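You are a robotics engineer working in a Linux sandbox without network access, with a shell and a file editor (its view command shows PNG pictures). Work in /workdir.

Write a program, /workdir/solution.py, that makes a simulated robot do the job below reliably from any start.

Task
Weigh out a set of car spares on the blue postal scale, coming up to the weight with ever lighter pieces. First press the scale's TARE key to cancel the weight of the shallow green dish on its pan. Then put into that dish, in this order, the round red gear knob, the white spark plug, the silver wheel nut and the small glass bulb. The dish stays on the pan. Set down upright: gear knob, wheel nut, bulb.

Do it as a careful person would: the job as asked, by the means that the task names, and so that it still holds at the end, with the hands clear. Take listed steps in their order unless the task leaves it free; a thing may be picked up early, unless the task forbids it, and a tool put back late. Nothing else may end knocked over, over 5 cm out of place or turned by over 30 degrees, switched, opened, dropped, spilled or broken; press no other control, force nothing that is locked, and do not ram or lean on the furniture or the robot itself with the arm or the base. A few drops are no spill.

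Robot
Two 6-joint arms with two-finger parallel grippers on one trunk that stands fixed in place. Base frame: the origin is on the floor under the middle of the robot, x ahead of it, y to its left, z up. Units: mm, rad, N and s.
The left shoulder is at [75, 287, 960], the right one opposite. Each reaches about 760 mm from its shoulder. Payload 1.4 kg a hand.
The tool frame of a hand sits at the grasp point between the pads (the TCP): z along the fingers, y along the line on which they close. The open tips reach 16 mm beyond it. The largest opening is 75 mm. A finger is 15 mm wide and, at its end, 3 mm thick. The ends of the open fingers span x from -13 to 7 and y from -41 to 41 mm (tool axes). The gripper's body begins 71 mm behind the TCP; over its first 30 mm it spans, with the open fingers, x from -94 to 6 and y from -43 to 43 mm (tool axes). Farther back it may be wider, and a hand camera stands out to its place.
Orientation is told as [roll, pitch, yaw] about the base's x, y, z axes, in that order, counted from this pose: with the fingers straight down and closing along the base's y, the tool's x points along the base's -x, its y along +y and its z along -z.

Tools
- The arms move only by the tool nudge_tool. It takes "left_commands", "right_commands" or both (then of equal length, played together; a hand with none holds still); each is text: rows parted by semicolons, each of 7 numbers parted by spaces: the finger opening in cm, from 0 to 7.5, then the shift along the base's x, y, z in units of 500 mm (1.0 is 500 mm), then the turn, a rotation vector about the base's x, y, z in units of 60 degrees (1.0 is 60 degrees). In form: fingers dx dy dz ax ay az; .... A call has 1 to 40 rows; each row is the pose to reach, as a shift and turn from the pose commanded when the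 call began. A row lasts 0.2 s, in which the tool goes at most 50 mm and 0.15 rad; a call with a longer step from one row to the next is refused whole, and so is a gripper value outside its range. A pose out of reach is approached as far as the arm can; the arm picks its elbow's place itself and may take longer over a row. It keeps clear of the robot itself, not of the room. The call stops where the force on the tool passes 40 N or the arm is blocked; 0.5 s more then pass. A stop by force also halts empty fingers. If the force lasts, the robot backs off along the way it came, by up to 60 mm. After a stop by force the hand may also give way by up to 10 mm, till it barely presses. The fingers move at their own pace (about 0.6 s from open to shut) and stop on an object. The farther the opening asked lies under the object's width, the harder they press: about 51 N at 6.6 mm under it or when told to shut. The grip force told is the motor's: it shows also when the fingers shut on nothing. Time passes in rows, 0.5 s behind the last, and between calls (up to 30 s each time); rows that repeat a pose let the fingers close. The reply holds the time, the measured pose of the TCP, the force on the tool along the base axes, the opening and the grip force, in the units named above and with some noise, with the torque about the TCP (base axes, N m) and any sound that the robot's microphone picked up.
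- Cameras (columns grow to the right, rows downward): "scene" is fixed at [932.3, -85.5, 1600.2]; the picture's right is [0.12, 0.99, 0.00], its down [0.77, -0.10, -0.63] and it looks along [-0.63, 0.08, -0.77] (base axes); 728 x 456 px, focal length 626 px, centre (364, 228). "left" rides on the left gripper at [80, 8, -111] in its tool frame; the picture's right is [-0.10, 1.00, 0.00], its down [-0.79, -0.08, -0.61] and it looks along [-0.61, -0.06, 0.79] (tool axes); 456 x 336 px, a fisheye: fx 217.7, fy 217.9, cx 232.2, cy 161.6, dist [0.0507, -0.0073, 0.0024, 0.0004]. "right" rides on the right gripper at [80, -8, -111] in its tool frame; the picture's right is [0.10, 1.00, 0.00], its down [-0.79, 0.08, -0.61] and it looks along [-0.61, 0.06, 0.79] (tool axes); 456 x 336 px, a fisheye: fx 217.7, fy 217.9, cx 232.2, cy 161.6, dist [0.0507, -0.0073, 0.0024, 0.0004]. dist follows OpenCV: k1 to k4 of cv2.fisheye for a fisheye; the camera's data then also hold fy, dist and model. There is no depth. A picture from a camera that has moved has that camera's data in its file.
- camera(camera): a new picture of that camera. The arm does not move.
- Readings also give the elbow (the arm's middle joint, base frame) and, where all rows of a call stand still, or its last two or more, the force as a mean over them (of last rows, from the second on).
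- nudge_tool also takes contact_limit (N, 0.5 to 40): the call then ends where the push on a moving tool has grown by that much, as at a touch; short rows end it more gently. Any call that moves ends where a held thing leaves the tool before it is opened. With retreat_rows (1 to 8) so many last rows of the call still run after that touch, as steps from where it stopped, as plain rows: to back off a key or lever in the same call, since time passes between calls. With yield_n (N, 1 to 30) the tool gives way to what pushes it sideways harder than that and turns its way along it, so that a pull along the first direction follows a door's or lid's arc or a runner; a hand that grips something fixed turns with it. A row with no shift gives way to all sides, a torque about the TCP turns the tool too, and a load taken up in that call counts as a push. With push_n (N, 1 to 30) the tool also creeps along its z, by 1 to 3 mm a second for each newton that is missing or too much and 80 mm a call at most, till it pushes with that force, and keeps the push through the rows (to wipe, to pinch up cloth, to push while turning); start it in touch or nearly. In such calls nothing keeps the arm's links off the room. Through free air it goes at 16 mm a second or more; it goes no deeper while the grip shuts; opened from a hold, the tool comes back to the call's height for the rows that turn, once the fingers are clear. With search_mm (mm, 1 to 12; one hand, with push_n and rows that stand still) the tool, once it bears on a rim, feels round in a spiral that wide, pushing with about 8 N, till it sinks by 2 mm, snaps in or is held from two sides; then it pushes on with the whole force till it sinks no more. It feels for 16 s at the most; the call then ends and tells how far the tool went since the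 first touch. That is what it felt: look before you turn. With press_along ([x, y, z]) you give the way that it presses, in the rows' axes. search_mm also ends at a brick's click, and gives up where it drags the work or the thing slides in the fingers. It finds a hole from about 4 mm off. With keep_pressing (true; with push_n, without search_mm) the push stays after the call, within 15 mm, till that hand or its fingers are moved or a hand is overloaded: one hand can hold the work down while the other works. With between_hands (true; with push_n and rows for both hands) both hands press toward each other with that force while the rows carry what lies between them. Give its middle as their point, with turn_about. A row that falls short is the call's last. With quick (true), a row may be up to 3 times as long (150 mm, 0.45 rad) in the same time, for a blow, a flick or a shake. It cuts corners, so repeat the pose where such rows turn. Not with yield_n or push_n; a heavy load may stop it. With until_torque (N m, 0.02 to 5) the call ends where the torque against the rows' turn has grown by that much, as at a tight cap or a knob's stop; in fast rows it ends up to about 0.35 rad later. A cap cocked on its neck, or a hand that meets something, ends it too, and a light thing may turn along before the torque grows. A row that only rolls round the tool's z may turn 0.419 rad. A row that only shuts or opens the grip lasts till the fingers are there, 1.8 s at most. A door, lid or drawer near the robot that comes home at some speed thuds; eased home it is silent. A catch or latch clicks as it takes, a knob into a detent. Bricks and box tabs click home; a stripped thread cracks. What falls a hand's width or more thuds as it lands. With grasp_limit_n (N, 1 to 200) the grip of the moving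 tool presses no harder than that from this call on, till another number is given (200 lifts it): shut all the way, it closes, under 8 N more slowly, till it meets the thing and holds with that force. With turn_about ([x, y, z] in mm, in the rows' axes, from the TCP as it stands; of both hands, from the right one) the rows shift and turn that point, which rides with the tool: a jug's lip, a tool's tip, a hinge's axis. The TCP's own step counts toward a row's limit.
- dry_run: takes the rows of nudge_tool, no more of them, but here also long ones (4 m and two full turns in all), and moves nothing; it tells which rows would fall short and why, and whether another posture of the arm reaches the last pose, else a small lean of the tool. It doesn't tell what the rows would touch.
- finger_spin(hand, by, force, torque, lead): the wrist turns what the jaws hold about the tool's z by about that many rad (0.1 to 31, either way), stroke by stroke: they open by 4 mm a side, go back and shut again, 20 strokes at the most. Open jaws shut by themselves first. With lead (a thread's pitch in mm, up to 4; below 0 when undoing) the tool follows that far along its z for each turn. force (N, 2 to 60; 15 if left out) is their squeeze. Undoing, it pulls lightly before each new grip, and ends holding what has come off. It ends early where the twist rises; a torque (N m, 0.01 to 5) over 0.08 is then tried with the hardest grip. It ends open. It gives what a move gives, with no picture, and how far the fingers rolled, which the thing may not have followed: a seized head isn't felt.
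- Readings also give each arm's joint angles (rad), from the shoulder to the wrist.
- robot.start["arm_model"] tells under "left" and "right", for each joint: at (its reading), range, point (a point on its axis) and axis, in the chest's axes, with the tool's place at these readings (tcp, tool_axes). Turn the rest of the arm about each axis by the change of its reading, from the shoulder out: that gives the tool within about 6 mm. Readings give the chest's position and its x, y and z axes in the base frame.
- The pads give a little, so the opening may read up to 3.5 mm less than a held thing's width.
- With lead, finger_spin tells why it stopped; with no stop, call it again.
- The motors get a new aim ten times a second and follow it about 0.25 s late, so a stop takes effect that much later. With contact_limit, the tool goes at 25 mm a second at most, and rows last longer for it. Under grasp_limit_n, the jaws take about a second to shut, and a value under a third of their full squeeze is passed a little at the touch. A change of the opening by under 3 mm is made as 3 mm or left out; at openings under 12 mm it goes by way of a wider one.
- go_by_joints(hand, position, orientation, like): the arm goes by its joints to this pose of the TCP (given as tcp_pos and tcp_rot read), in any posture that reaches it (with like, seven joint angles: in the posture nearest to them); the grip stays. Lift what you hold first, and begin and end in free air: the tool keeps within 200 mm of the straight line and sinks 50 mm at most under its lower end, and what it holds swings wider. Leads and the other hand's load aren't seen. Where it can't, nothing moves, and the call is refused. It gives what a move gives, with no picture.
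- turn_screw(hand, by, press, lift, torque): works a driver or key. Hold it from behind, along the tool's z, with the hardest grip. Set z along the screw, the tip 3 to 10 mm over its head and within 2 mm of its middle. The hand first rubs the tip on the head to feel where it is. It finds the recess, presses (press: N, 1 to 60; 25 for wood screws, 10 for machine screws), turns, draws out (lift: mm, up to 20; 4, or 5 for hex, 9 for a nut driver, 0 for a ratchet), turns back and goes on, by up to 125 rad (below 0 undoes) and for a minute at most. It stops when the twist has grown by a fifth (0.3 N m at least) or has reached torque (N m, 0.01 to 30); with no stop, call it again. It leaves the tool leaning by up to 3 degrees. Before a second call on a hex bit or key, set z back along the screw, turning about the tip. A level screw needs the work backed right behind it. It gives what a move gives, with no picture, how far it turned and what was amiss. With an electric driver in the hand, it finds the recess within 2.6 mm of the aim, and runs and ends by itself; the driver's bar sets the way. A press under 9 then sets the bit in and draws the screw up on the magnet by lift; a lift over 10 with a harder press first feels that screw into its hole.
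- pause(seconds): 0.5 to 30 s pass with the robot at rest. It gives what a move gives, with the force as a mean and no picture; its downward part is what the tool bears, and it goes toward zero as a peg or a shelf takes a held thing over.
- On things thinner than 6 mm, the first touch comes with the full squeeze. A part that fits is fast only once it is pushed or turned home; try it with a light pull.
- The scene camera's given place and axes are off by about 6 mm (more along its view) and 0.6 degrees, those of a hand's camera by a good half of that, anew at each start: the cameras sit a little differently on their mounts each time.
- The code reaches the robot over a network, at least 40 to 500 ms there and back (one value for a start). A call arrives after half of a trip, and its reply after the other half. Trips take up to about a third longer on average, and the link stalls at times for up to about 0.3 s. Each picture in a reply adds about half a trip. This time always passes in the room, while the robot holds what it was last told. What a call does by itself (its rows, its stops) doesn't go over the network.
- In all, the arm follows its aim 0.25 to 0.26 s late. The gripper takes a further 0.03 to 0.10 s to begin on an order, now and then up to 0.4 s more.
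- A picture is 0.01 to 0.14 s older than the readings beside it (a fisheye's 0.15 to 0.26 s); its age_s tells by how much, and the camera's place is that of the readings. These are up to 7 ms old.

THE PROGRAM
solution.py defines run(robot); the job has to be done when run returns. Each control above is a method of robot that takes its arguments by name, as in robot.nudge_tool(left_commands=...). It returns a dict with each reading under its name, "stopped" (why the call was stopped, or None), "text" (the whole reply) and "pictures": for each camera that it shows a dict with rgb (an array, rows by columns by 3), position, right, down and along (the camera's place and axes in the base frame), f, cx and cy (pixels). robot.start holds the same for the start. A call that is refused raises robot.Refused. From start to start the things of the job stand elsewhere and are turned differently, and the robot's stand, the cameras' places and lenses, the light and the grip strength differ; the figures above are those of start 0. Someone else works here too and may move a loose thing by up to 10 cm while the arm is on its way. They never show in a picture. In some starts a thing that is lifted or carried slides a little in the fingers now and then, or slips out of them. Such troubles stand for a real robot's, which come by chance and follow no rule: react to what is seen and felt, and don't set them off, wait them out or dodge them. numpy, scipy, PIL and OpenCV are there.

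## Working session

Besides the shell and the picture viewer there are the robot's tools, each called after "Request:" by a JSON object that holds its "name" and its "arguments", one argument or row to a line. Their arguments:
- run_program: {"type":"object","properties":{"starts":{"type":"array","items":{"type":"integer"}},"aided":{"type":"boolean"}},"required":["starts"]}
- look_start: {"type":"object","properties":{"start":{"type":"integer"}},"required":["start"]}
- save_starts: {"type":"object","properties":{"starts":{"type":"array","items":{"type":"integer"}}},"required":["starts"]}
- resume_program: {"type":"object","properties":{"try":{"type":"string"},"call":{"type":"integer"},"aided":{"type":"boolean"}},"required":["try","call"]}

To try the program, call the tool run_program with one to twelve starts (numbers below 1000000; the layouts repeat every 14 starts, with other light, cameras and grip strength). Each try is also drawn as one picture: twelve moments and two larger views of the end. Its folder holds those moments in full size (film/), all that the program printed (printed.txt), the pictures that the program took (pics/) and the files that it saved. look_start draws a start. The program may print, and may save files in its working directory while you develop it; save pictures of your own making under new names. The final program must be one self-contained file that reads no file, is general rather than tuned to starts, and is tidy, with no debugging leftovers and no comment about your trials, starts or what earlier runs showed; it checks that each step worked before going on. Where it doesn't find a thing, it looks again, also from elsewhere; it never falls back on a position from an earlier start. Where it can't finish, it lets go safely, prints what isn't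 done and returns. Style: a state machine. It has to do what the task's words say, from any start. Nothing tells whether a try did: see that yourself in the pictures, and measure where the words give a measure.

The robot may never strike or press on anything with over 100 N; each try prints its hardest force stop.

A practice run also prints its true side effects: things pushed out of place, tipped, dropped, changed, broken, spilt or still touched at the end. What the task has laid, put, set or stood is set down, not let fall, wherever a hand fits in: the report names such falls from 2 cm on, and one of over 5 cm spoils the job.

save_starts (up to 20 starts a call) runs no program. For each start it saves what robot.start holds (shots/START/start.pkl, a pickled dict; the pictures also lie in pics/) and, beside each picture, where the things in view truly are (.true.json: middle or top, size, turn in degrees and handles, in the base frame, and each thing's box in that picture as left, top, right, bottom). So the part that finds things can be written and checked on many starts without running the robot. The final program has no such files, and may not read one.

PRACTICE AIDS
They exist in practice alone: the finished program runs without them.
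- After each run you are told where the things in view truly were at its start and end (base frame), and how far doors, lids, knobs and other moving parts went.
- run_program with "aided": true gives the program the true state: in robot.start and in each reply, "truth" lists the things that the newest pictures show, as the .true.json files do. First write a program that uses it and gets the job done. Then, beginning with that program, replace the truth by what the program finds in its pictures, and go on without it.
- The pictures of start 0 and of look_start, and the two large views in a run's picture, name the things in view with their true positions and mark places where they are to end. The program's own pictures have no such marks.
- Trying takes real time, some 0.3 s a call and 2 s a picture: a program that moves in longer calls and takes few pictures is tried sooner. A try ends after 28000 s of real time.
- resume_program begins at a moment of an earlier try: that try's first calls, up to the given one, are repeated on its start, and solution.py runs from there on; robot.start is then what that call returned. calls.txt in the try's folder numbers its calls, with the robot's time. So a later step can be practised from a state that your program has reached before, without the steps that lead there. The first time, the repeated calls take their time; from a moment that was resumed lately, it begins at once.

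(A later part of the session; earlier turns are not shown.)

View /tmp/m0.png

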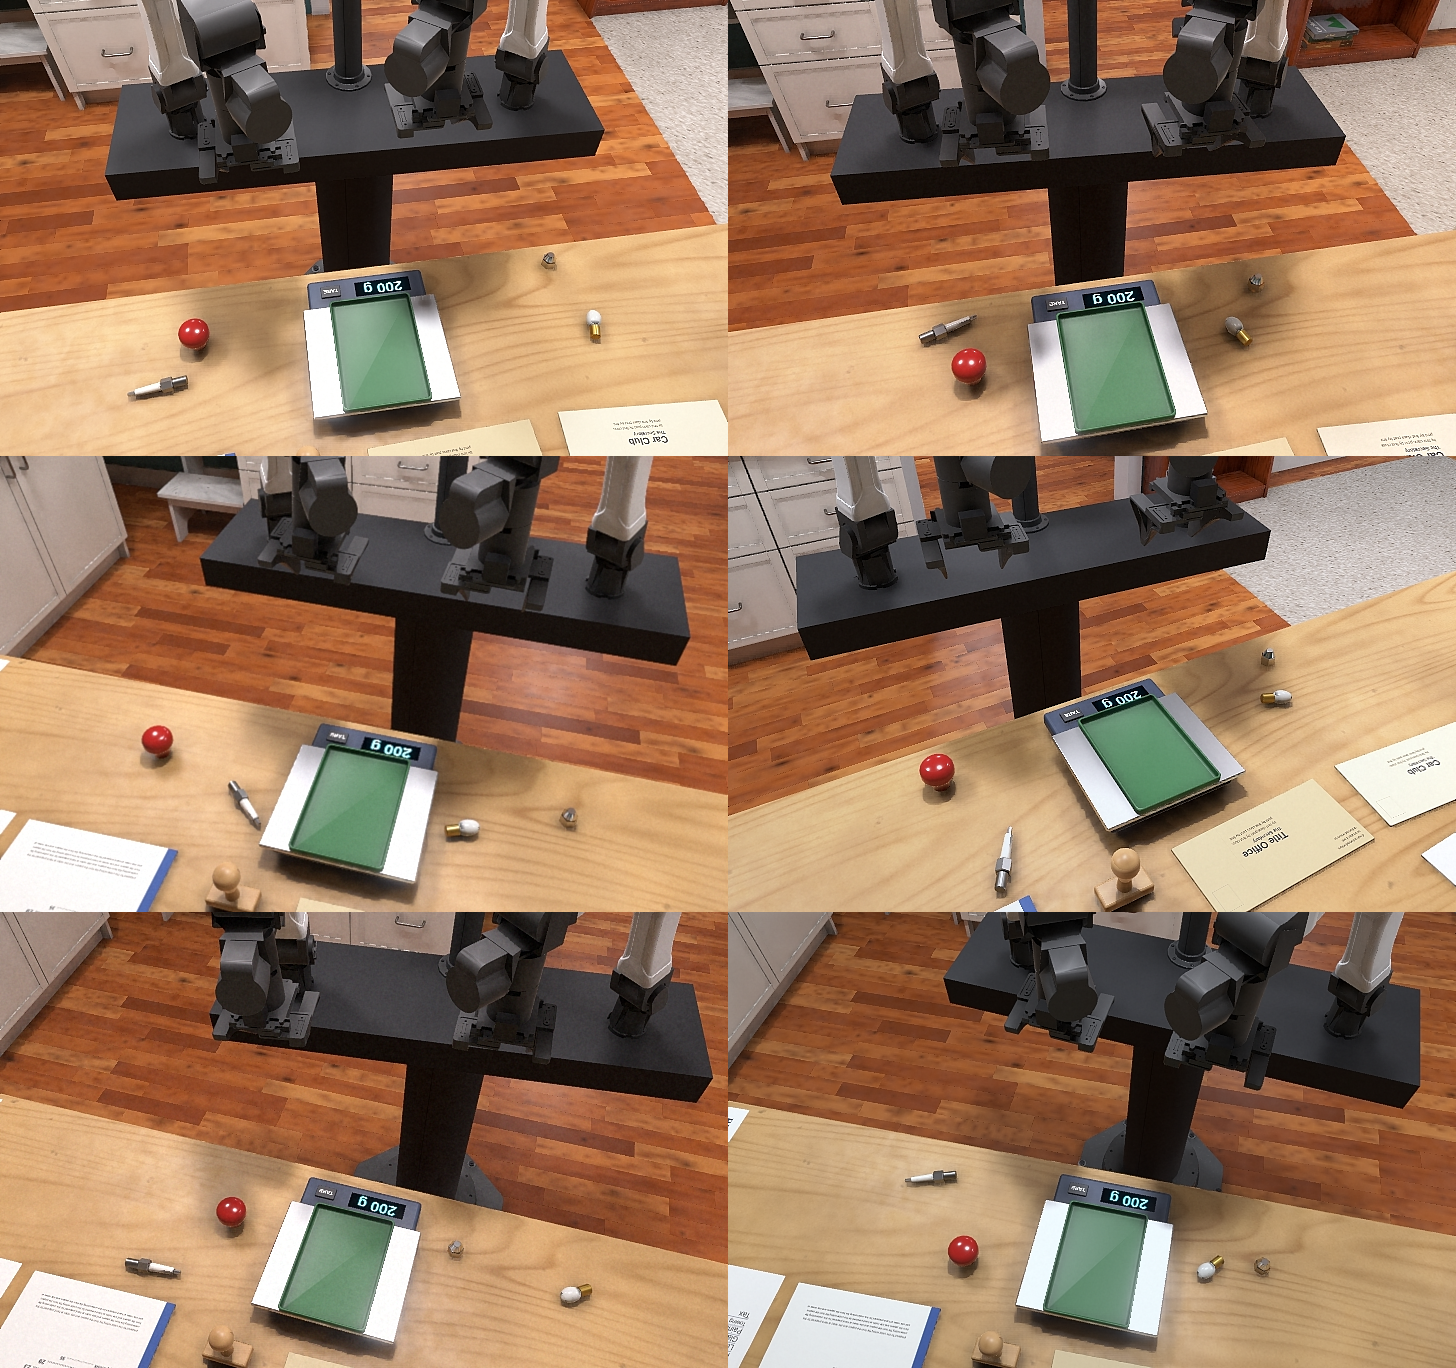

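View /tmp/m1.png

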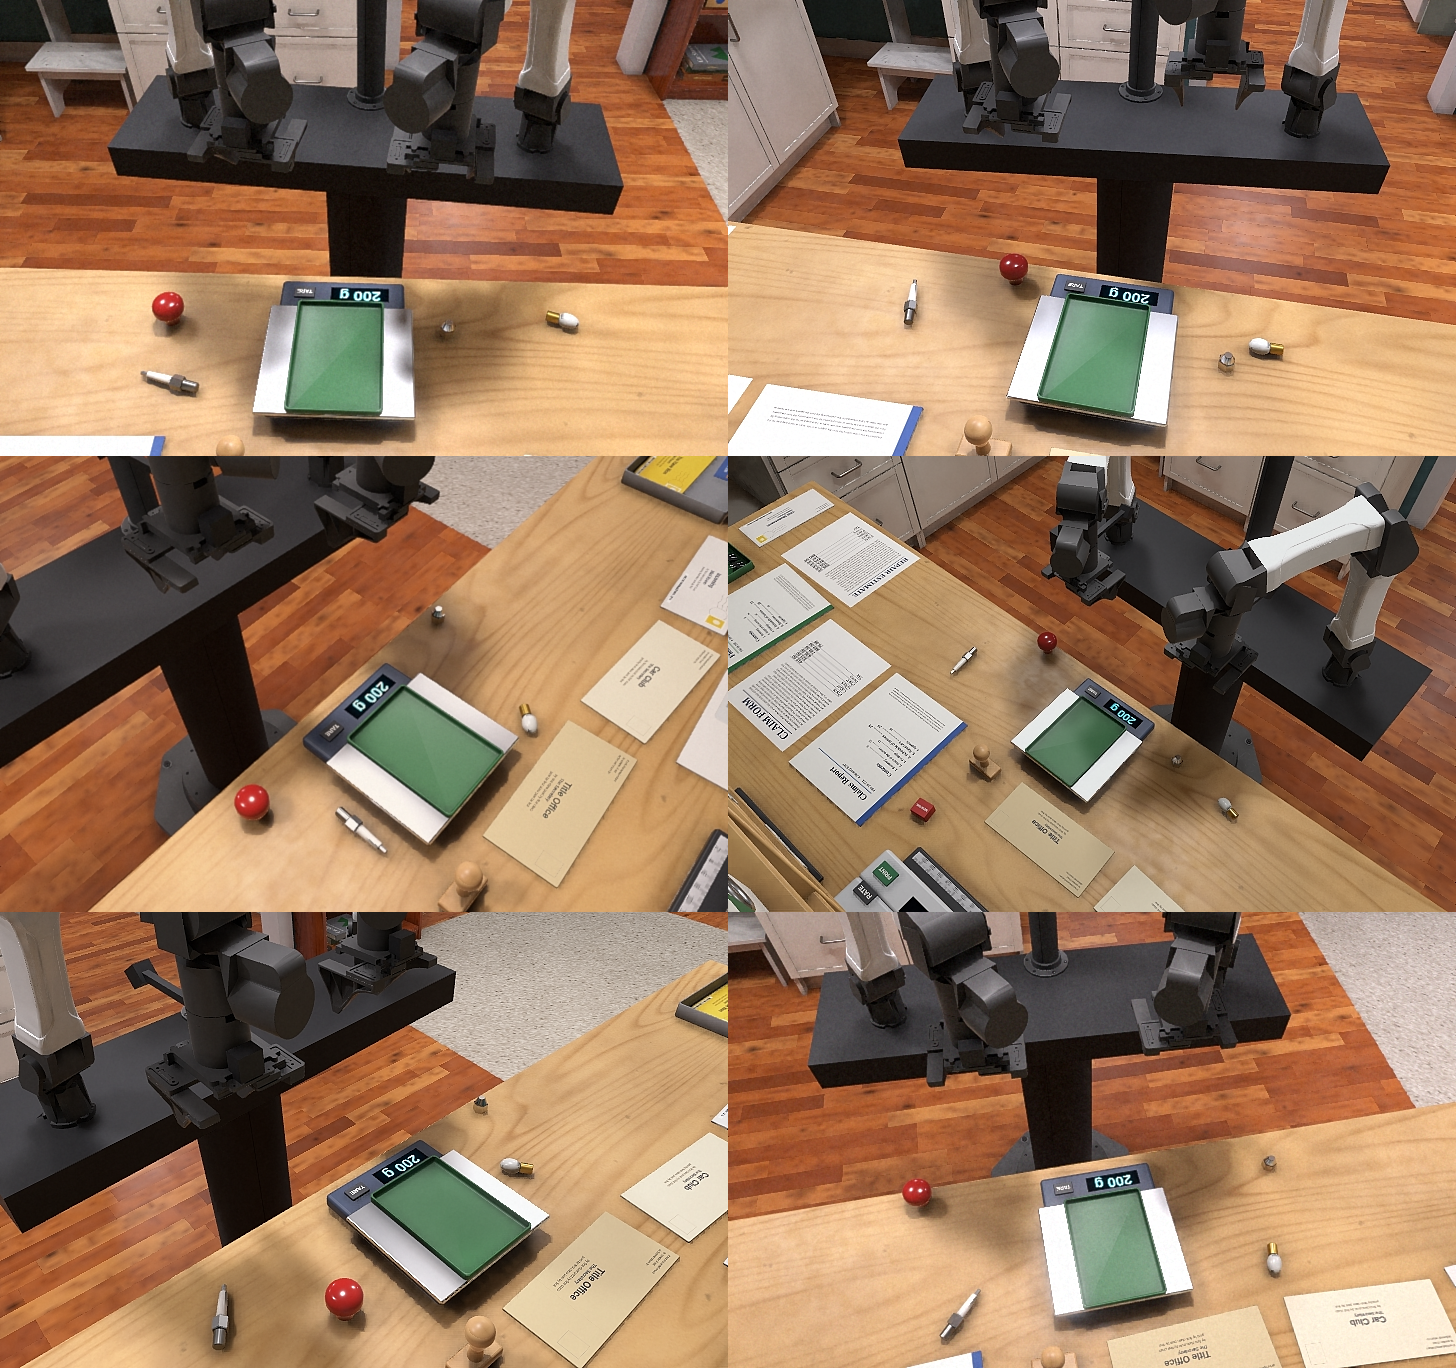

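View /tmp/m2.png

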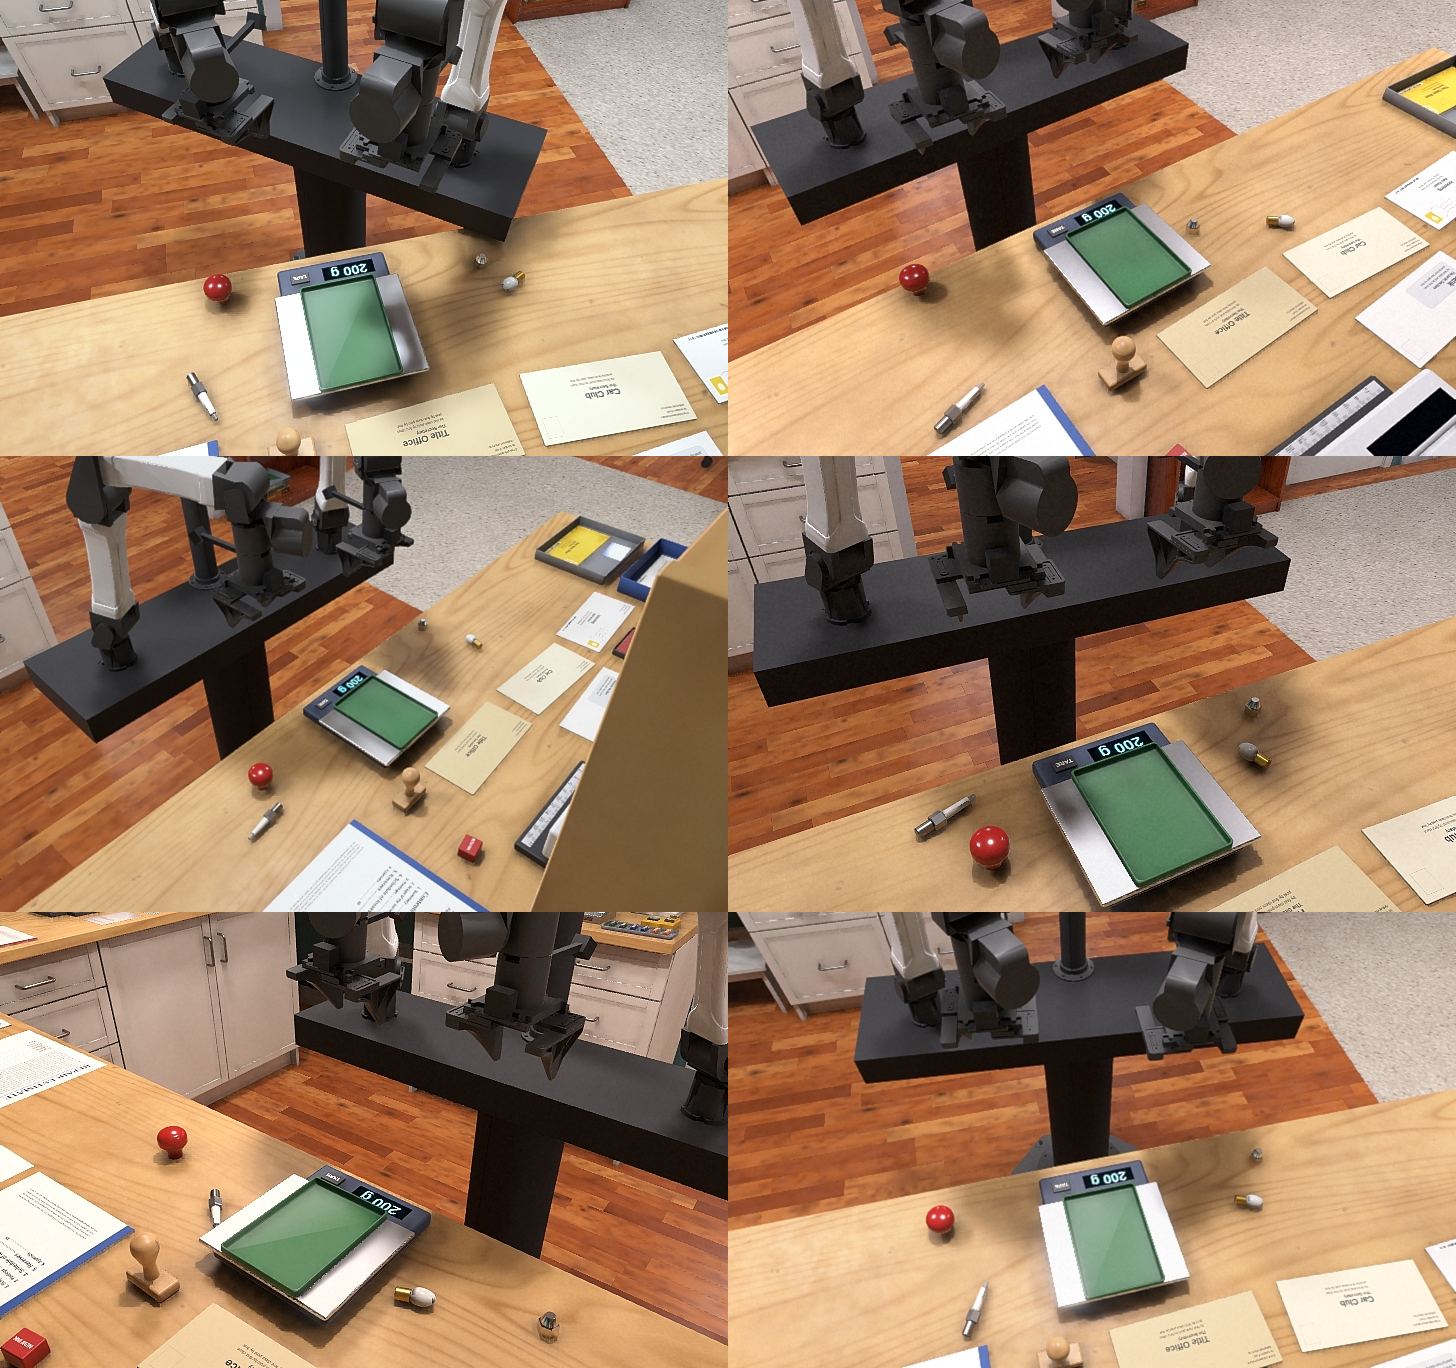

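```bash
cd /workdir; cat > solution.py <<'EOF'
import numpy as np, json, pickle
from scipy.spatial.transform import Rotation as Rot
R0=np.diag([-1.,1,-1])
def run(robot):
    st=robot.start
    print([a for a in dir(robot) if not a.startswith('_')])
    T={t['name']:t for t in st['truth'] if 'centre' in t}
    last=[st]
    def go(h,p,yaw=0,g=7.5,**kw):
        r=last[0]
        d=np.array(p)-np.array(r[h+'_tcp_pos'])
        rv=(Rot.from_euler('z',yaw)*Rot.from_euler('xyz',r[h+'_tcp_rot']).inv()).as_rotvec()
        n=int(max(np.linalg.norm(d)/30,np.linalg.norm(rv)/0.12,1))+1
        rows=[' '.join('%.5f'%v for v in [g,*(d*i/n/500),*(rv*i/n/(np.pi/3))]) for i in list(range(1,n+1))+[n]]
        r=robot.nudge_tool(**{h+'_commands':';'.join(rows)},**kw)
        last[0]=r
        print('GO',h,p,yaw,'->',r[h+'_tcp_pos'],r[h+'_tcp_rot'],r[h+'_force'],r['stopped'],list(r['pictures']),r['t'])
        return r
    def cam(c):
        r=robot.camera(camera=c); last[0]=r if c+'_tcp_pos' in r else last[0]
        return r
    k=np.array(T['gear knob']['centre'])
    r=go('right',[k[0],k[1],930]); print(r['text']); print(r.keys())
    r=cam('right'); print(r['text']); print(r.keys())
    go('right',[k[0],k[1],860]); cam('right')
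    k=np.array(T['spark plug']['centre'])
    go('right',[k[0],k[1],860]);go('right',[k[0],k[1],825]); cam('right')
    go('right',[k[0],k[1],900])
    k=np.array(T['postal scale tare key']['centre'])
    go('right',[k[0],k[1],900]); cam('right')
    go('right',[k[0],k[1],860],g=0);go('right',[k[0],k[1],860],g=0); cam('right')
    go('right',[300,-250,950])
    k=np.array(T['wheel nut']['centre'])
    go('left',[k[0],k[1],900]);go('left',[k[0],k[1],835]); cam('left')
    k=np.array(T['tail lamp bulb']['centre'])
    go('left',[k[0],k[1],850]);go('left',[k[0],k[1],825]); cam('left')
    go('left',[k[0]+20,k[1],820],yaw=1.3); cam('left')
    go('left',[k[0]+20,k[1],820],yaw=-1.3); cam('left')
    cam('scene')
EOF
```

```text
(no output)
```

Request:
{"name": "run_program", "arguments": {
  "starts": [0],
  "aided": true
}}

```text
start 0: the program ran to its end; ended at 37 s after 25 calls; force stops 0; side effects: none; picture: runs/002_start0/film.png
truly, at the start (base frame, mm): postal scale tare key middle [410.0, -78.0, 809.0], slid to -0.0 (shut 0.0, open 3.0); gear knob middle [457.0, -282.0, 804.0], turned -74.0 degrees; coin dish top [523.0, -21.0, 819.0], turned 1.0 degrees; spark plug middle [524.0, -333.0, 789.0], turned -171.0 degrees; wheel nut middle [382.0, 277.0, 793.0], turned -122.0 degrees; tail lamp bulb middle [504.0, 308.0, 790.0], turned 75.0 degrees; postal scale middle [495.0, -22.0, 798.0], turned -89.0 degrees; coin dish middle [523.0, -21.0, 822.0], turned 1.0 degrees; rubber stamp middle [670.0, -128.0, 819.0], turned -89.0 degrees
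truly, at the end (base frame, mm): postal scale tare key middle [410.0, -78.0, 809.0], slid to -0.0 (shut 0.0, open 3.0); gear knob middle [457.0, -282.0, 804.0], turned -74.0 degrees; coin dish top [523.0, -21.0, 819.0], turned 1.0 degrees; spark plug middle [524.0, -333.0, 789.0], turned -171.0 degrees; wheel nut middle [377.0, 211.0, 793.0], turned -150.0 degrees; tail lamp bulb middle [508.0, 308.0, 790.0], turned 71.0 degrees; envelope middle [685.0, 323.0, 782.0], turned -93.0 degrees; envelope middle [820.0, 326.0, 782.0], turned -86.0 degrees; envelope middle [691.0, 63.0, 782.0], turned -87.0 degrees; envelope middle [669.0, 582.0, 782.0], turned -86.0 degrees; coin dish middle [523.0, -21.0, 822.0], turned 1.0 degrees; postal scale middle [495.0, -22.0, 798.0], turned -89.0 degrees; ink pad middle [822.0, 546.0, 788.0], turned -89.0 degrees; rubber stamp middle [670.0, -128.0, 819.0], turned -89.0 degrees
truly, parts that move: postal scale tare key slides from 0 (shut) to 3 (open) mm: -0 at the start, -0 to -0 on the way, -0 at the end
4.0]
right joints allow a turn about the tool's z of: [2.094, -2.094]
chest position: [-0.0, -0.0, 959.9]
chest axes: [[1.0, 0.0, 0.0], [0.0, 1.0, 0.0], [0.0, 0.0, 1.0]]
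dict_keys(['stopped', 'text', 't', 'left_tcp_pos', 'left_tcp_rot', 'left_force', 'left_moment', 'left_gripper_width', 'left_gripper_force', 'left_joint angles', 'left_elbow', 'right_tcp_pos', 'right_tcp_rot', 'right_force', 'right_moment', 'right_gripper_width', 'right_gripper_force', 'right_joint angles', 'right_elbow', "right joints allow a turn about the tool's z of", 'chest position', 'chest axes', 'truth', 'pictures'])
taken
dict_keys(['stopped', 'text', 'taken', 'truth', 'pictures'])
GO right [np.float64(457.0), np.float64(-282.0), 860] 0 -> [459.8, -282.5, 866.0] [-0.002, -0.009, 0.0] [0.4, 0.9, 2.4] None [] 4.6
GO right [np.float64(524.0), np.float64(-333.0), 860] 0 -> [521.1, -330.7, 856.1] [0.002, 0.002, -0.002] [-10.9, 0.2, -0.8] None [] 6.5
GO right [np.float64(524.0), np.float64(-333.0), 825] 0 -> [526.8, -332.2, 828.9] [0.0, -0.005, 0.0] [-0.2, 0.8, 1.0] None [] 7.9
GO right [np.float64(524.0), np.float64(-333.0), 900] 0 -> [518.7, -332.5, 875.2] [0.002, 0.021, 0.0] [-6.6, 1.2, -1.5] None [] 9.8
GO right [np.float64(410.0), np.float64(-78.0), 900] 0 -> [411.8, -82.3, 899.6] [0.002, 0.0, 0.007] [-1.0, -0.5, -1.1] None [] 12.7
GO right [np.float64(410.0), np.float64(-78.0), 860] 0 -> [414.1, -77.7, 870.9] [0.009, -0.021, 0.0] [4.5, 1.6, 2.0] None [] 14.5
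GO right [np.float64(410.0), np.float64(-78.0), 860] 0 -> [409.7, -79.5, 858.8] [-0.002, -0.004, 0.002] [0.2, -0.7, 2.0] None [] 15.8
GO right [300, -250, 950] 0 -> [297.1, -246.2, 946.8] [-0.009, 0.009, -0.008] [2.4, 1.1, -0.2] None [] 18.8
GO left [np.float64(382.0), np.float64(277.0), 900] 0 -> [379.6, 279.1, 899.8] [0.004, 0.002, 0.004] [-4.3, 0.3, -1.0] None [] 21.5
GO left [np.float64(382.0), np.float64(277.0), 835] 0 -> [387.5, 276.1, 839.0] [0.002, -0.012, -0.001] [-0.3, 0.8, 2.0] None [] 23.1
GO left [np.float64(504.0), np.float64(308.0), 850] 0 -> [503.4, 307.7, 851.3] [-0.002, -0.005, 0.003] [-8.8, 0.2, -0.6] None [] 25.4
GO left [np.float64(504.0), np.float64(308.0), 825] 0 -> [504.9, 308.1, 827.2] [-0.002, -0.002, -0.002] [-0.4, -1.3, 1.3] None [] 26.8
GO left [np.float64(524.0), np.float64(308.0), 820] 1.3 -> [518.1, 306.2, 805.5] [0.014, 0.021, 1.288] [4.8, 0.4, -1.2] None [] 30.3
GO left [np.float64(524.0), np.float64(308.0), 820] -1.3 -> [523.4, 310.1, 821.2] [-0.033, 0.0, -1.281] [1.7, -0.5, 0.4] None [] 36.1
```

```bash
cd /workdir/runs/002_start0; ls -R . | head -70; head -40 printed.txt; cat calls.txt | cut -c1-200
```

```text
.:
calls.txt
film
film.png
pics
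printed.txt
solution.py

./film:
00_0s.png
01_7s.png
02_7s.png
03_13s.png
04_19s.png
05_25s.png
06_25s.png
07_31s.png
08_36s.png
09_37s.png
10_37s.png
11_37s.png

./pics:
000_left.json
000_left.png
000_right.json
000_right.png
000_scene.json
000_scene.png
002_right.json
002_right.png
004_right.json
004_right.png
008_right.json
008_right.png
012_right.json
012_right.png
015_right.json
015_right.png
020_left.json
020_left.png
024_left.json
024_left.png
026_left.json
026_left.png
030_left.json
030_left.png
031_scene.json
031_scene.png
['Refused', 'start']
GO right [np.float64(457.0), np.float64(-282.0), 930] 0 -> [456.1, -281.0, 930.9] [-0.003, -0.001, -0.002] [-11.0, 1.3, -3.4] None [] 2.7
t: 2.7
left_tcp_pos: [259.5, 82.3, 1009.5]
left_tcp_rot: [-0.009, 0.002, -0.005]
left_force: [1.4, 0.1, -0.3]
left_moment: [0.0, 0.04, 0.02]
left_gripper_width: 75.1
left_gripper_force: 0.0
left_joint angles: [0.726, 0.211, 0.0, 1.475, 1.45, 1.564, 0.723]
left_elbow: [116.1, 250.0, 1218.0]
right_tcp_pos: [456.1, -281.0, 930.9]
right_tcp_rot: [-0.003, -0.001, -0.002]
right_force: [-11.0, 1.3, -3.4]
right_moment: [0.03, -0.02, -0.07]
right_gripper_width: 75.1
right_gripper_force: 0.1
right_joint angles: [0.044, 0.689, 0.0, 1.093, 1.358, 1.574, 0.045]
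right_elbow: [248.1, -291.9, 1164.0]
right joints allow a turn about the tool's z of: [2.094, -2.094]
chest position: [-0.0, -0.0, 959.9]
chest axes: [[1.0, 0.0, 0.0], [0.0, 1.0, 0.0], [0.0, 0.0, 1.0]]
dict_keys(['stopped', 'text', 't', 'left_tcp_pos', 'left_tcp_rot', 'left_force', 'left_moment', 'left_gripper_width', 'left_gripper_force', 'left_joint angles', 'left_elbow', 'right_tcp_pos', 'right_tcp_rot', 'right_force', 'right_moment', 'right_gripper_width', 'right_gripper_force', 'right_joint angles', 'right_elbow', "right joints allow a turn about the tool's z of", 'chest position', 'chest axes', 'truth', 'pictures'])
taken
dict_keys(['stopped', 'text', 'taken', 'truth', 'pictures'])
GO right [np.float64(457.0), np.float64(-282.0), 860] 0 -> [459.8, -282.5, 866.0] [-0.002, -0.009, 0.0] [0.4, 0.9, 2.4] None [] 4.6
GO right [np.float64(524.0), np.float64(-333.0), 860] 0 -> [521.1, -330.7, 856.1] [0.002, 0.002, -0.002] [-10.9, 0.2, -0.8] None [] 6.5
GO right [np.float64(524.0), np.float64(-333.0), 825] 0 -> [526.8, -332.2, 828.9] [0.0, -0.005, 0.0] [-0.2, 0.8, 1.0] None [] 7.9
GO right [np.float64(524.0), np.float64(-333.0), 900] 0 -> [518.7, -332.5, 875.2] [0.002, 0.021, 0.0] [-6.6, 1.2, -1.5] None [] 9.8
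GO right [np.float64(410.0), np.float64(-78.0), 900] 0 -> [411.8, -82.3, 899.6] [0.002, 0.0, 0.007] [-1.0, -0.5, -1.1] None [] 12.7
GO right [np.float64(410.0), np.float64(-78.0), 860] 0 -> [414.1, -77.7, 870.9] [0.009, -0.021, 0.0] [4.5, 1.6, 2.0] None [] 14.5
GO right [np.float64(410.0), np.float64(-78.0), 860] 0 -> [409.7, -79.5, 858.8] [-0.002, -0.004, 0.002] [0.2, -0.7, 2.0] None [] 15.8
GO right [300, -250, 950] 0 -> [297.1, -246.2, 946.8] [-0.009, 0.009, -0.008] [2.4, 1.1, -0.2] None [] 18.8
GO left [np.float64(382.0), np.float64(277.0), 900] 0 -> [379.6, 279.1, 899.8] [0.004, 0.002, 0.004] [-4.3, 0.3, -1.0] None [] 21.5
GO left [np.float64(382.0), np.float64(277.0), 835] 0 -> [387.5, 276.1, 839.0] [0.002, -0.012, -0.001] [-0.3, 0.8, 2.0] None [] 23.1
GO left [np.float64(504.0), np.float64(308.0), 850] 0 -> [503.4, 307.7, 851.3] [-0.002, -0.005, 0.003] [-8.8, 0.2, -0.6] None [] 25.4
GO left [np.float64(504.0), np.float64(308.0), 825] 0 -> [504.9, 308.1, 827.2] [-0.002, -0.002, -0.002] [-0.4, -1.3, 1.3] None [] 26.8
GO left [np.float64(524.0), np.float64(308.0), 820] 1.3 -> [518.1, 306.2, 805.5] [0.014, 0.021, 1.288] [4.8, 0.4, -1.2] None [] 30.3
GO left [np.float64(524.0), np.float64(308.0), 820] -1.3 -> [523.4, 310.1, 821.2] [-0.033, 0.0, -1.281] [1.7, -0.5, 0.4] None [] 36.1
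1 2.7 s nudge_tool
2 2.9 s camera
3 4.6 s nudge_tool
4 4.9 s camera
5 6.5 s nudge_tool
6 7.9 s nudge_tool
7 8.2 s camera
8 9.8 s nudge_tool
9 12.7 s nudge_tool
10 13.0 s camera
11 14.5 s nudge_tool
12 15.8 s nudge_tool
13 16.1 s camera
14 18.8 s nudge_tool
15 21.5 s nudge_tool
16 23.1 s nudge_tool
17 23.3 s camera
18 25.4 s nudge_tool
19 26.8 s nudge_tool
20 27.0 s camera
21 30.3 s nudge_tool
22 30.6 s camera
23 36.1 s nudge_tool
24 36.3 s camera
25 36.7 s camera
```

View /workdir/runs/002_start0/film.png

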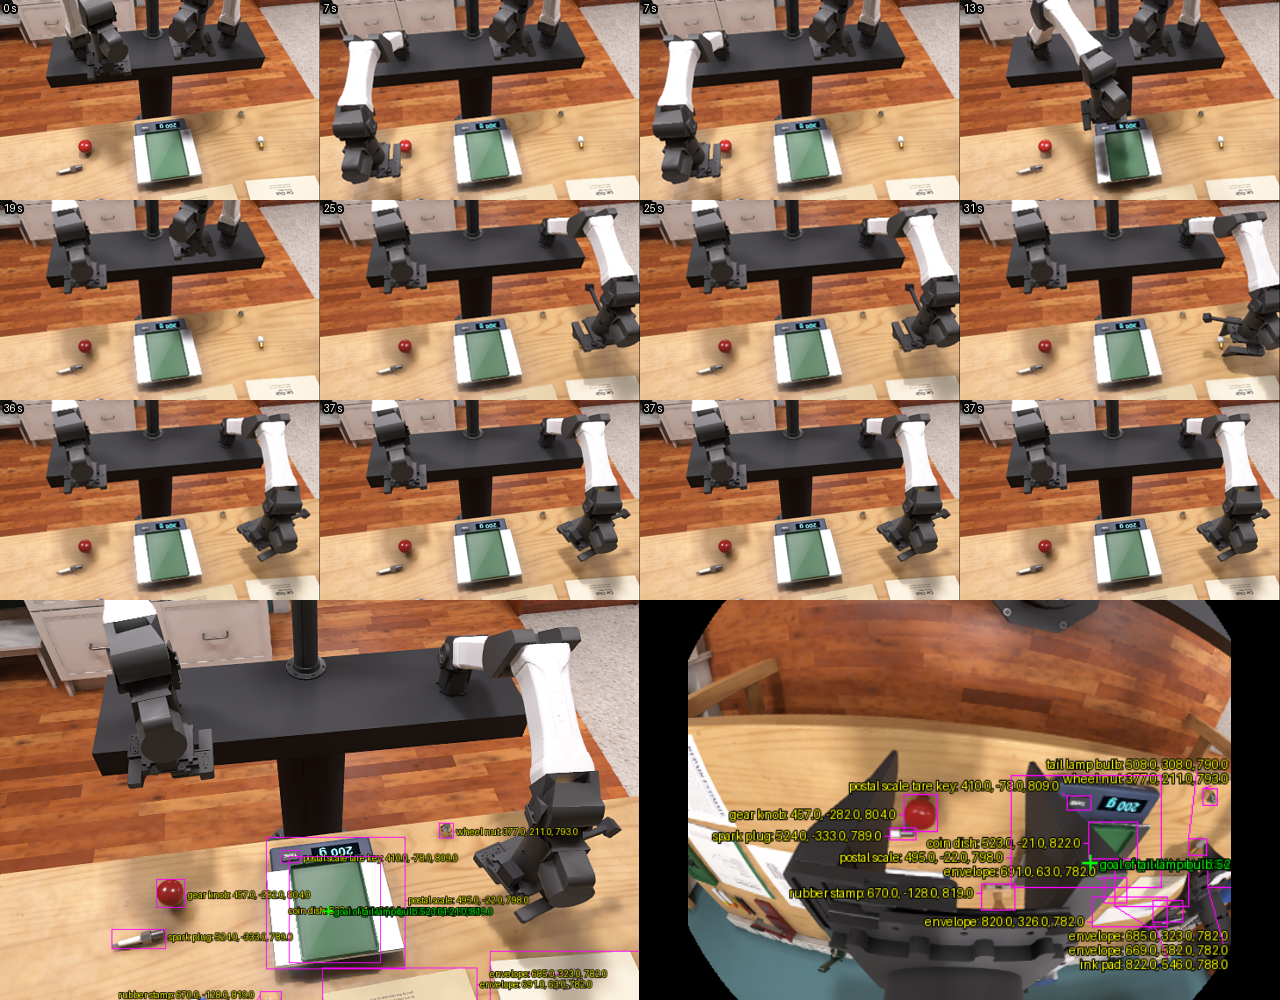

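```bash
cd /workdir; mkdir -p dev; cat > dev/mont.py <<'EOF'
import sys
from PIL import Image, ImageDraw
def mont(files,out,cols=3,scale=1.0,crop=None):
    ims=[]
    for f in files:
        im=Image.open(f).convert('RGB')
        if crop: im=im.crop(crop)
        if scale!=1: im=im.resize((int(im.width*scale),int(im.height*scale)),Image.BICUBIC)
        ImageDraw.Draw(im).text((2,2),'/'.join(f.split('/')[-3:]).replace('pics/',''),fill=(255,255,0))
        ims.append(im)
    w=max(i.width for i in ims);h=max(i.height for i in ims)
    rows=(len(ims)+cols-1)//cols
    M=Image.new('RGB',(w*cols,h*rows))
    for k,i in enumerate(ims): M.paste(i,((k%cols)*w,(k//cols)*h))
    M.save(out)
if __name__=='__main__':
    a=sys.argv
    crop=None if a[4]=='-' else tuple(map(int,a[4].split(',')))
    mont(a[5:],a[1],int(a[2]),float(a[3]),crop)
EOF
P=runs/002_start0/pics; python3 dev/mont.py /tmp/a.png 3 1.1 - $P/002_right.png $P/004_right.png $P/008_right.png $P/012_right.png $P/015_right.png $P/020_left.png $P/024_left.png $P/026_left.png $P/030_left.png
python3 dev/mont.py /tmp/b.png 3 3 150,80,320,230 $P/004_right.png $P/008_right.png $P/015_right.png $P/024_left.png $P/026_left.png $P/030_left.png
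```

```text
(no output)
```

View /tmp/a.png

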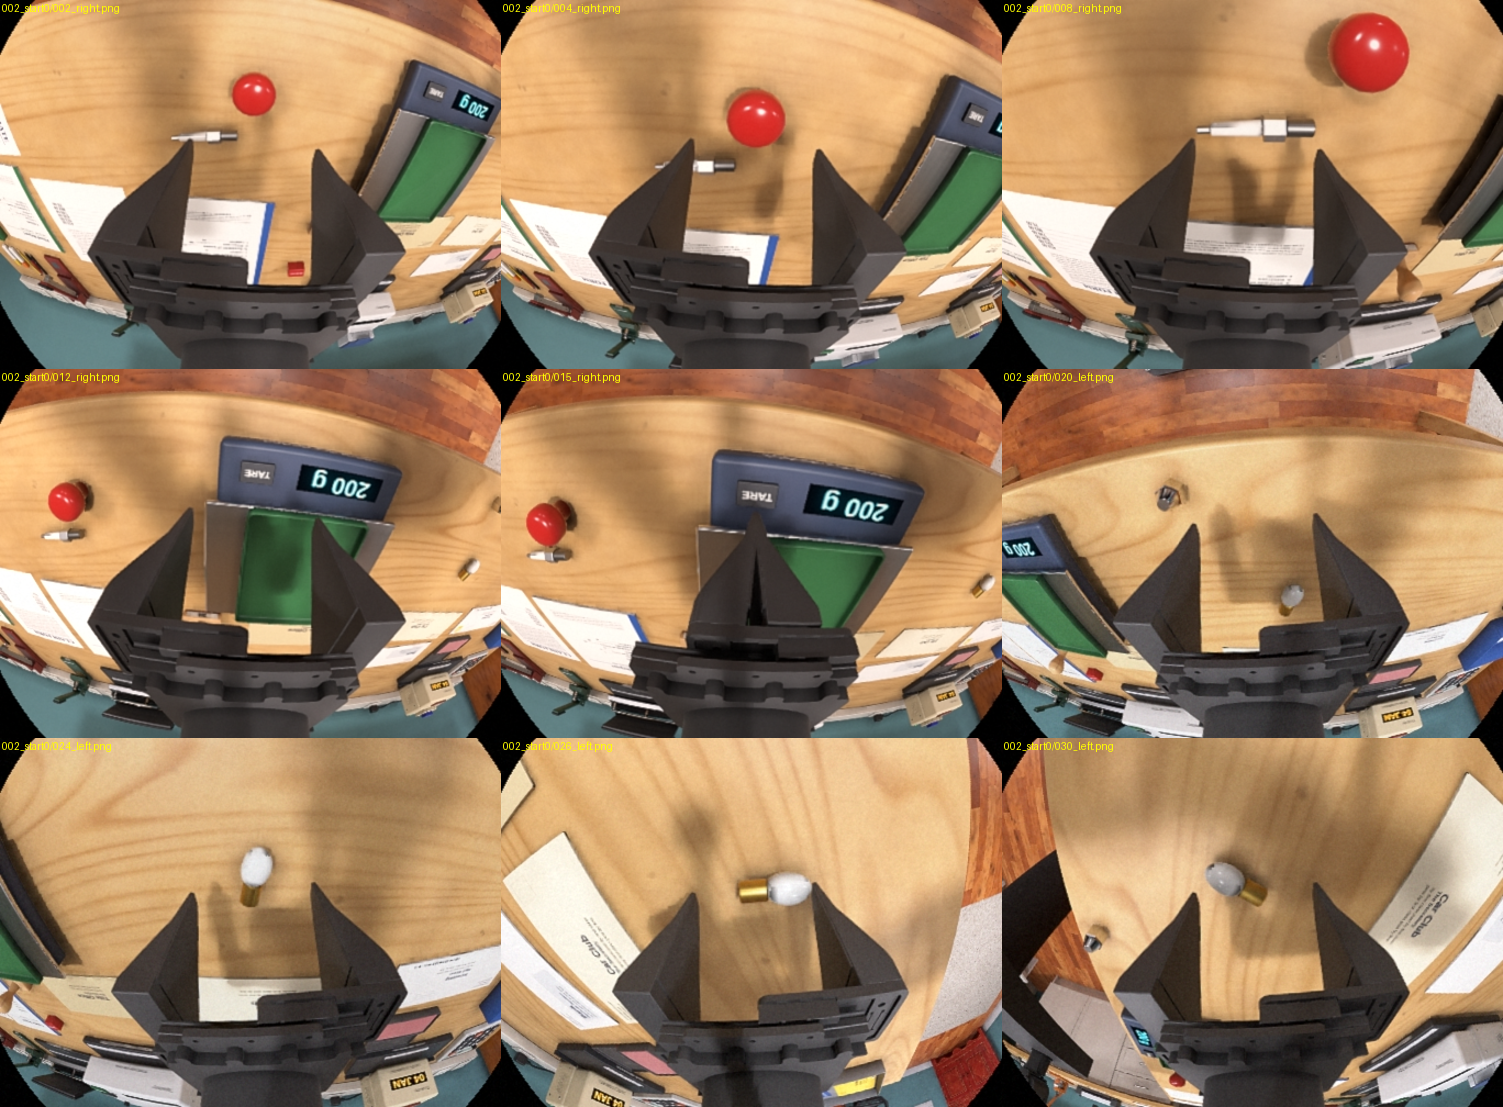

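View /tmp/b.png

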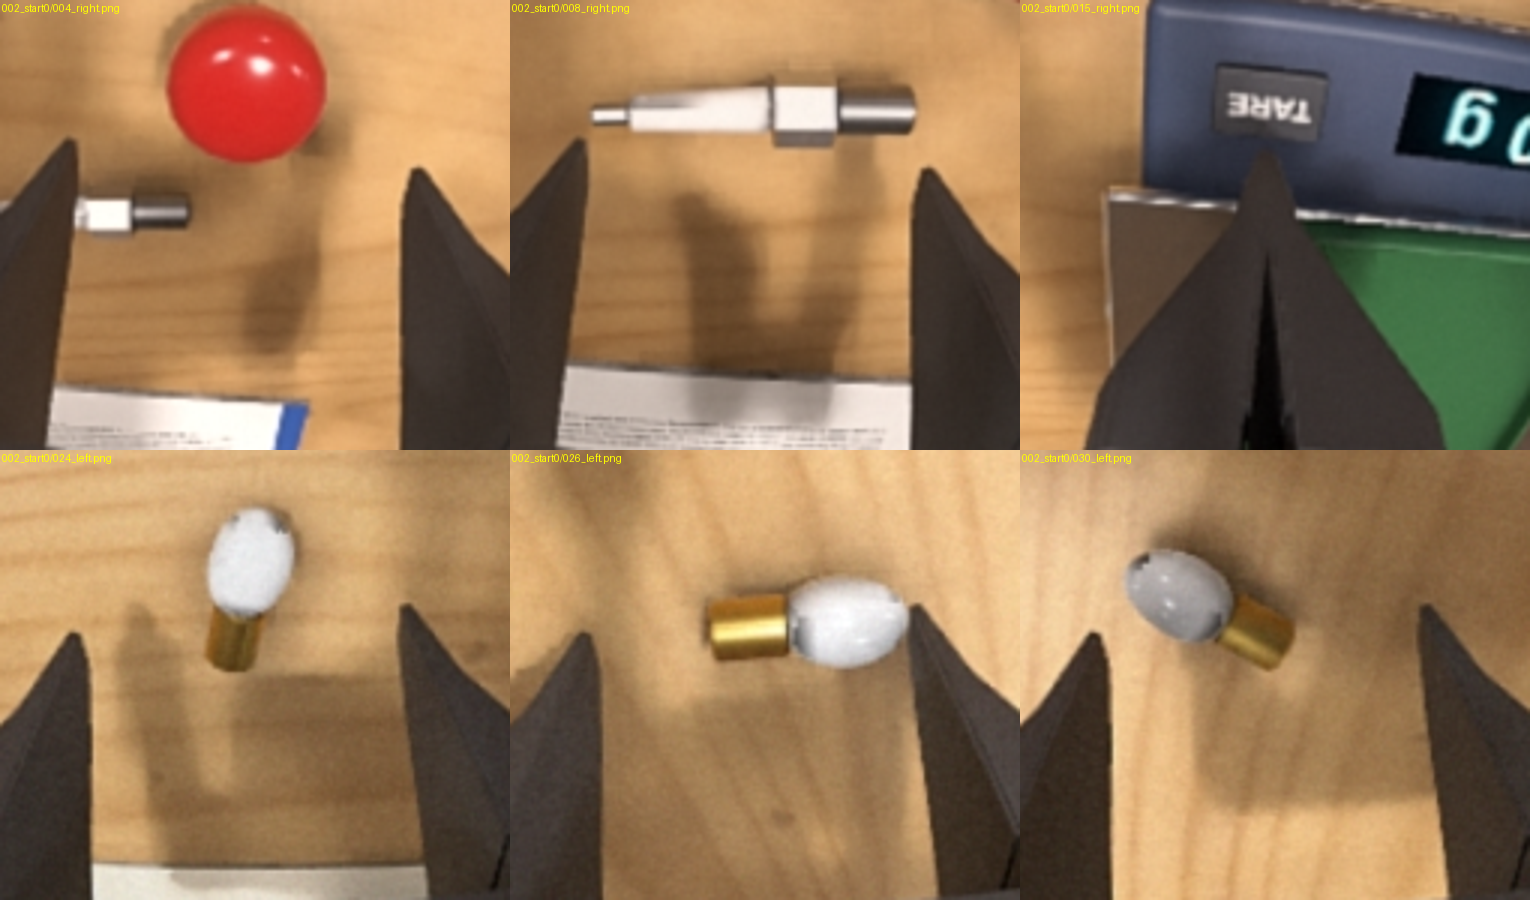

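```bash
cd /workdir; cat > solution.py <<'EOF'
import numpy as np, json, pickle
from scipy.spatial.transform import Rotation as Rot
def run(robot):
    st=robot.start
    T={t['name']:t for t in st['truth'] if 'centre' in t}
    cmd={h:[np.array(st[h+'_tcp_pos']),Rot.from_euler('xyz',st[h+'_tcp_rot'])] for h in ('left','right')}
    log=[('start',None,None,st)]
    def go(h,p,e=(0,0,0),g=7.5,**kw):
        d=np.array(p,float)-cmd[h][0]
        R=Rot.from_euler('xyz',e)
        rv=(R*cmd[h][1].inv()).as_rotvec()
        n=int(max(np.linalg.norm(d)/30,np.linalg.norm(rv)/0.12))+1
        rows=[' '.join('%.6f'%v for v in [g,*(d*i/n/500),*(rv*i/n/(np.pi/3))]) for i in list(range(1,n+1))+[n,n]]
        r=robot.nudge_tool(**{h+'_commands':';'.join(rows)},**kw)
        cmd[h]=[np.array(p,float),R]
        log.append(('move',h,(np.array(p,float),np.array(e,float)),r))
        if r['stopped']: print(h,p,e,r['stopped'])
        return r
    def cam(c):
        r=robot.camera(camera=c); log.append(('cam',c,None,r)); return r
    D=np.array(T['coin dish']['centre'])
    for h,s in (('right',-1),('left',1)):
        go(h,[400,s*200,950])
        for x,y,z,yaw in [(-110,50,900,0),(-110,50,870,0),(-40,0,920,0),(0,30,880,0.7),(0,30,880,-0.7),(0,0,900,1.4),(0,0,900,-1.4),(50,0,880,0),
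                      (-100,170,900,0),(-100,170,870,-0.9),(50,170,890,-0.9),(50,170,890,0.0),(60,300,890,-1.3),(-100,300,890,-0.9),(-100,300,950,0),(-100,-50,930,0)]:
            go(h,[D[0]+x,D[1]+s*y,z],(0,0,s*yaw)); cam(h)
        p=np.array([480,s*220,900.])
        go(h,p)
        for ax in (2,0,1):
            for d in [-10,-13,-16,-19,-16,-13,-10,-7,-4,-1,2,5,0]:
                q=p.copy(); q[ax]+=d; go(h,q)
        go(h,[300,s*250,980])
    pickle.dump(log,open('log.pkl','wb'))
EOF
```

```text
(no output)
```

Request:
{"name": "run_program", "arguments": {
  "starts": [0,1,2,3],
  "aided": true
}}

```text
start 0: the program ran to its end; ended at 215 s after 148 calls; force stops 0; side effects: coin dish was pushed out of place; picture: runs/003_start0/film.png
truly, at the start (base frame, mm): postal scale tare key middle [410.0, -78.0, 809.0], slid to -0.0 (shut 0.0, open 3.0); gear knob middle [457.0, -282.0, 804.0], turned -74.0 degrees; coin dish top [523.0, -21.0, 819.0], turned 1.0 degrees; spark plug middle [524.0, -333.0, 789.0], turned -171.0 degrees; wheel nut middle [382.0, 277.0, 793.0], turned -122.0 degrees; tail lamp bulb middle [504.0, 308.0, 790.0], turned 75.0 degrees; postal scale middle [495.0, -22.0, 798.0], turned -89.0 degrees; coin dish middle [523.0, -21.0, 822.0], turned 1.0 degrees; rubber stamp middle [670.0, -128.0, 819.0], turned -89.0 degrees
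truly, at the end (base frame, mm): postal scale tare key middle [410.0, -78.0, 809.0], slid to -0.0 (shut 0.0, open 3.0); gear knob middle [457.0, -282.0, 804.0], turned -74.0 degrees; coin dish top [522.0, 30.0, 819.0], turned 31.0 degrees; spark plug middle [524.0, -333.0, 789.0], turned -171.0 degrees; wheel nut middle [382.0, 277.0, 793.0], turned -122.0 degrees; tail lamp bulb middle [504.0, 308.0, 790.0], turned 75.0 degrees
truly, parts that move: postal scale tare key slides from 0 (shut) to 3 (open) mm: -0 at the start, -0 to -0 on the way, -0 at the end; postage meter print key slides from 0 (shut) to 3 (open) mm: -0 at the start, -0 to -0 on the way, -0 at the end

start 1: the program ran to its end; ended at 199 s after 148 calls; force stops 0; side effects: coin dish was pushed out of place; picture: runs/003_start1/film.png
truly, at the start (base frame, mm): postal scale tare key middle [428.0, -89.0, 809.0], slid to -0.0 (shut 0.0, open 3.0); gear knob middle [514.0, -207.0, 804.0], turned -4.0 degrees; coin dish top [539.0, -27.0, 819.0], turned 3.0 degrees; spark plug middle [435.0, -241.0, 789.0], turned 22.0 degrees; wheel nut middle [410.0, 206.0, 793.0], turned 153.0 degrees; tail lamp bulb middle [489.0, 155.0, 790.0], turned 111.0 degrees; postal scale middle [511.0, -29.0, 798.0], turned -87.0 degrees; coin dish middle [539.0, -27.0, 822.0], turned 3.0 degrees; rubber stamp middle [690.0, -128.0, 819.0], turned -87.0 degrees; envelope middle [704.0, 63.0, 782.0], turned -85.0 degrees
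truly, at the end (base frame, mm): postal scale tare key middle [428.0, -89.0, 809.0], slid to -0.0 (shut 0.0, open 3.0); gear knob middle [514.0, -207.0, 804.0], turned -4.0 degrees; coin dish top [528.0, 52.0, 819.0], turned -3.0 degrees; spark plug middle [435.0, -241.0, 789.0], turned 22.0 degrees; wheel nut middle [410.0, 206.0, 793.0], turned 153.0 degrees; tail lamp bulb middle [419.0, 147.0, 790.0], turned 109.0 degrees
truly, parts that move: postal scale tare key slides from 0 (shut) to 3 (open) mm: -0 at the start, -0 to -0 on the way, -0 at the end; postage meter print key slides from 0 (shut) to 3 (open) mm: -0 at the start, -0 to -0 on the way, -0 at the end

start 2: the program ran to its end; ended at 225 s after 148 calls; force stops 0; side effects: none; picture: runs/003_start2/film.png
truly, at the start (base frame, mm): postal scale tare key middle [475.0, -63.0, 809.0], slid to -0.0 (shut 0.0, open 3.0); gear knob middle [552.0, -313.0, 804.0], turned 3.0 degrees; coin dish top [587.0, -5.0, 819.0], turned 1.0 degrees; spark plug middle [606.0, -154.0, 789.0], turned -39.0 degrees; wheel nut middle [511.0, 272.0, 793.0], turned -51.0 degrees; tail lamp bulb middle [567.0, 138.0, 790.0], turned 25.0 degrees; postal scale middle [560.0, -6.0, 798.0], turned -89.0 degrees; coin dish middle [587.0, -5.0, 822.0], turned 1.0 degrees
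truly, at the end (base frame, mm): postal scale tare key middle [475.0, -63.0, 809.0], slid to -0.0 (shut 0.0, open 3.0); gear knob middle [543.0, -308.0, 804.0], turned -4.0 degrees; coin dish top [587.0, -5.0, 819.0], turned 1.0 degrees; spark plug middle [606.0, -154.0, 789.0], turned -39.0 degrees; wheel nut middle [511.0, 272.0, 793.0], turned -51.0 degrees; tail lamp bulb middle [567.0, 138.0, 790.0], turned 25.0 degrees; repair estimate sheet middle [553.0, -806.0, 780.0], its own corners [[451.0, -950.0, 780.0], [667.0, -942.0, 780.0], [656.0, -663.0, 780.0], [440.0, -671.0, 780.0]], 100% lying open; envelope middle [535.0, 874.0, 786.0], turned -89.0 degrees
truly, parts that move: postal scale tare key slides from 0 (shut) to 3 (open) mm: -0 at the start, -0 to -0 on the way, -0 at the end

start 3: the program ran to its end; ended at 186 s after 148 calls; force stops 0; side effects: coin dish was pushed out of place; picture: runs/003_start3/film.png
truly, at the start (base frame, mm): postal scale tare key middle [453.0, -86.0, 809.0], slid to -0.0 (shut 0.0, open 3.0); gear knob middle [485.0, -282.0, 804.0], turned -46.0 degrees; coin dish top [562.0, -22.0, 819.0], turned 5.0 degrees; spark plug middle [627.0, -232.0, 789.0], turned 67.0 degrees; wheel nut middle [429.0, 262.0, 793.0], turned -2.0 degrees; tail lamp bulb middle [515.0, 219.0, 790.0], turned -17.0 degrees; postal scale middle [534.0, -24.0, 798.0], turned -85.0 degrees; coin dish middle [562.0, -22.0, 822.0], turned 5.0 degrees
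truly, at the end (base frame, mm): postal scale tare key middle [453.0, -86.0, 809.0], slid to -0.0 (shut 0.0, open 3.0); gear knob middle [485.0, -282.0, 804.0], turned -46.0 degrees; coin dish top [545.0, -122.0, 819.0], turned -8.0 degrees; spark plug middle [627.0, -232.0, 789.0], turned 67.0 degrees; wheel nut middle [429.0, 262.0, 793.0], turned -2.0 degrees; tail lamp bulb middle [515.0, 219.0, 790.0], turned -17.0 degrees
truly, parts that move: postal scale tare key slides from 0 (shut) to 3 (open) mm: -0 at the start, -0 to -0 on the way, -0 at the end; postage meter print key slides from 0 (shut) to 3 (open) mm: -0 at the start, -0 to -0 on the way, -0 at the end
```

```bash
cd /workdir; ls runs; ls runs/*start1
```

```text
002_start0
003_start0
003_start1
003_start2
003_start3
calls.txt
film
film.png
log.pkl
pics
printed.txt
solution.py
```

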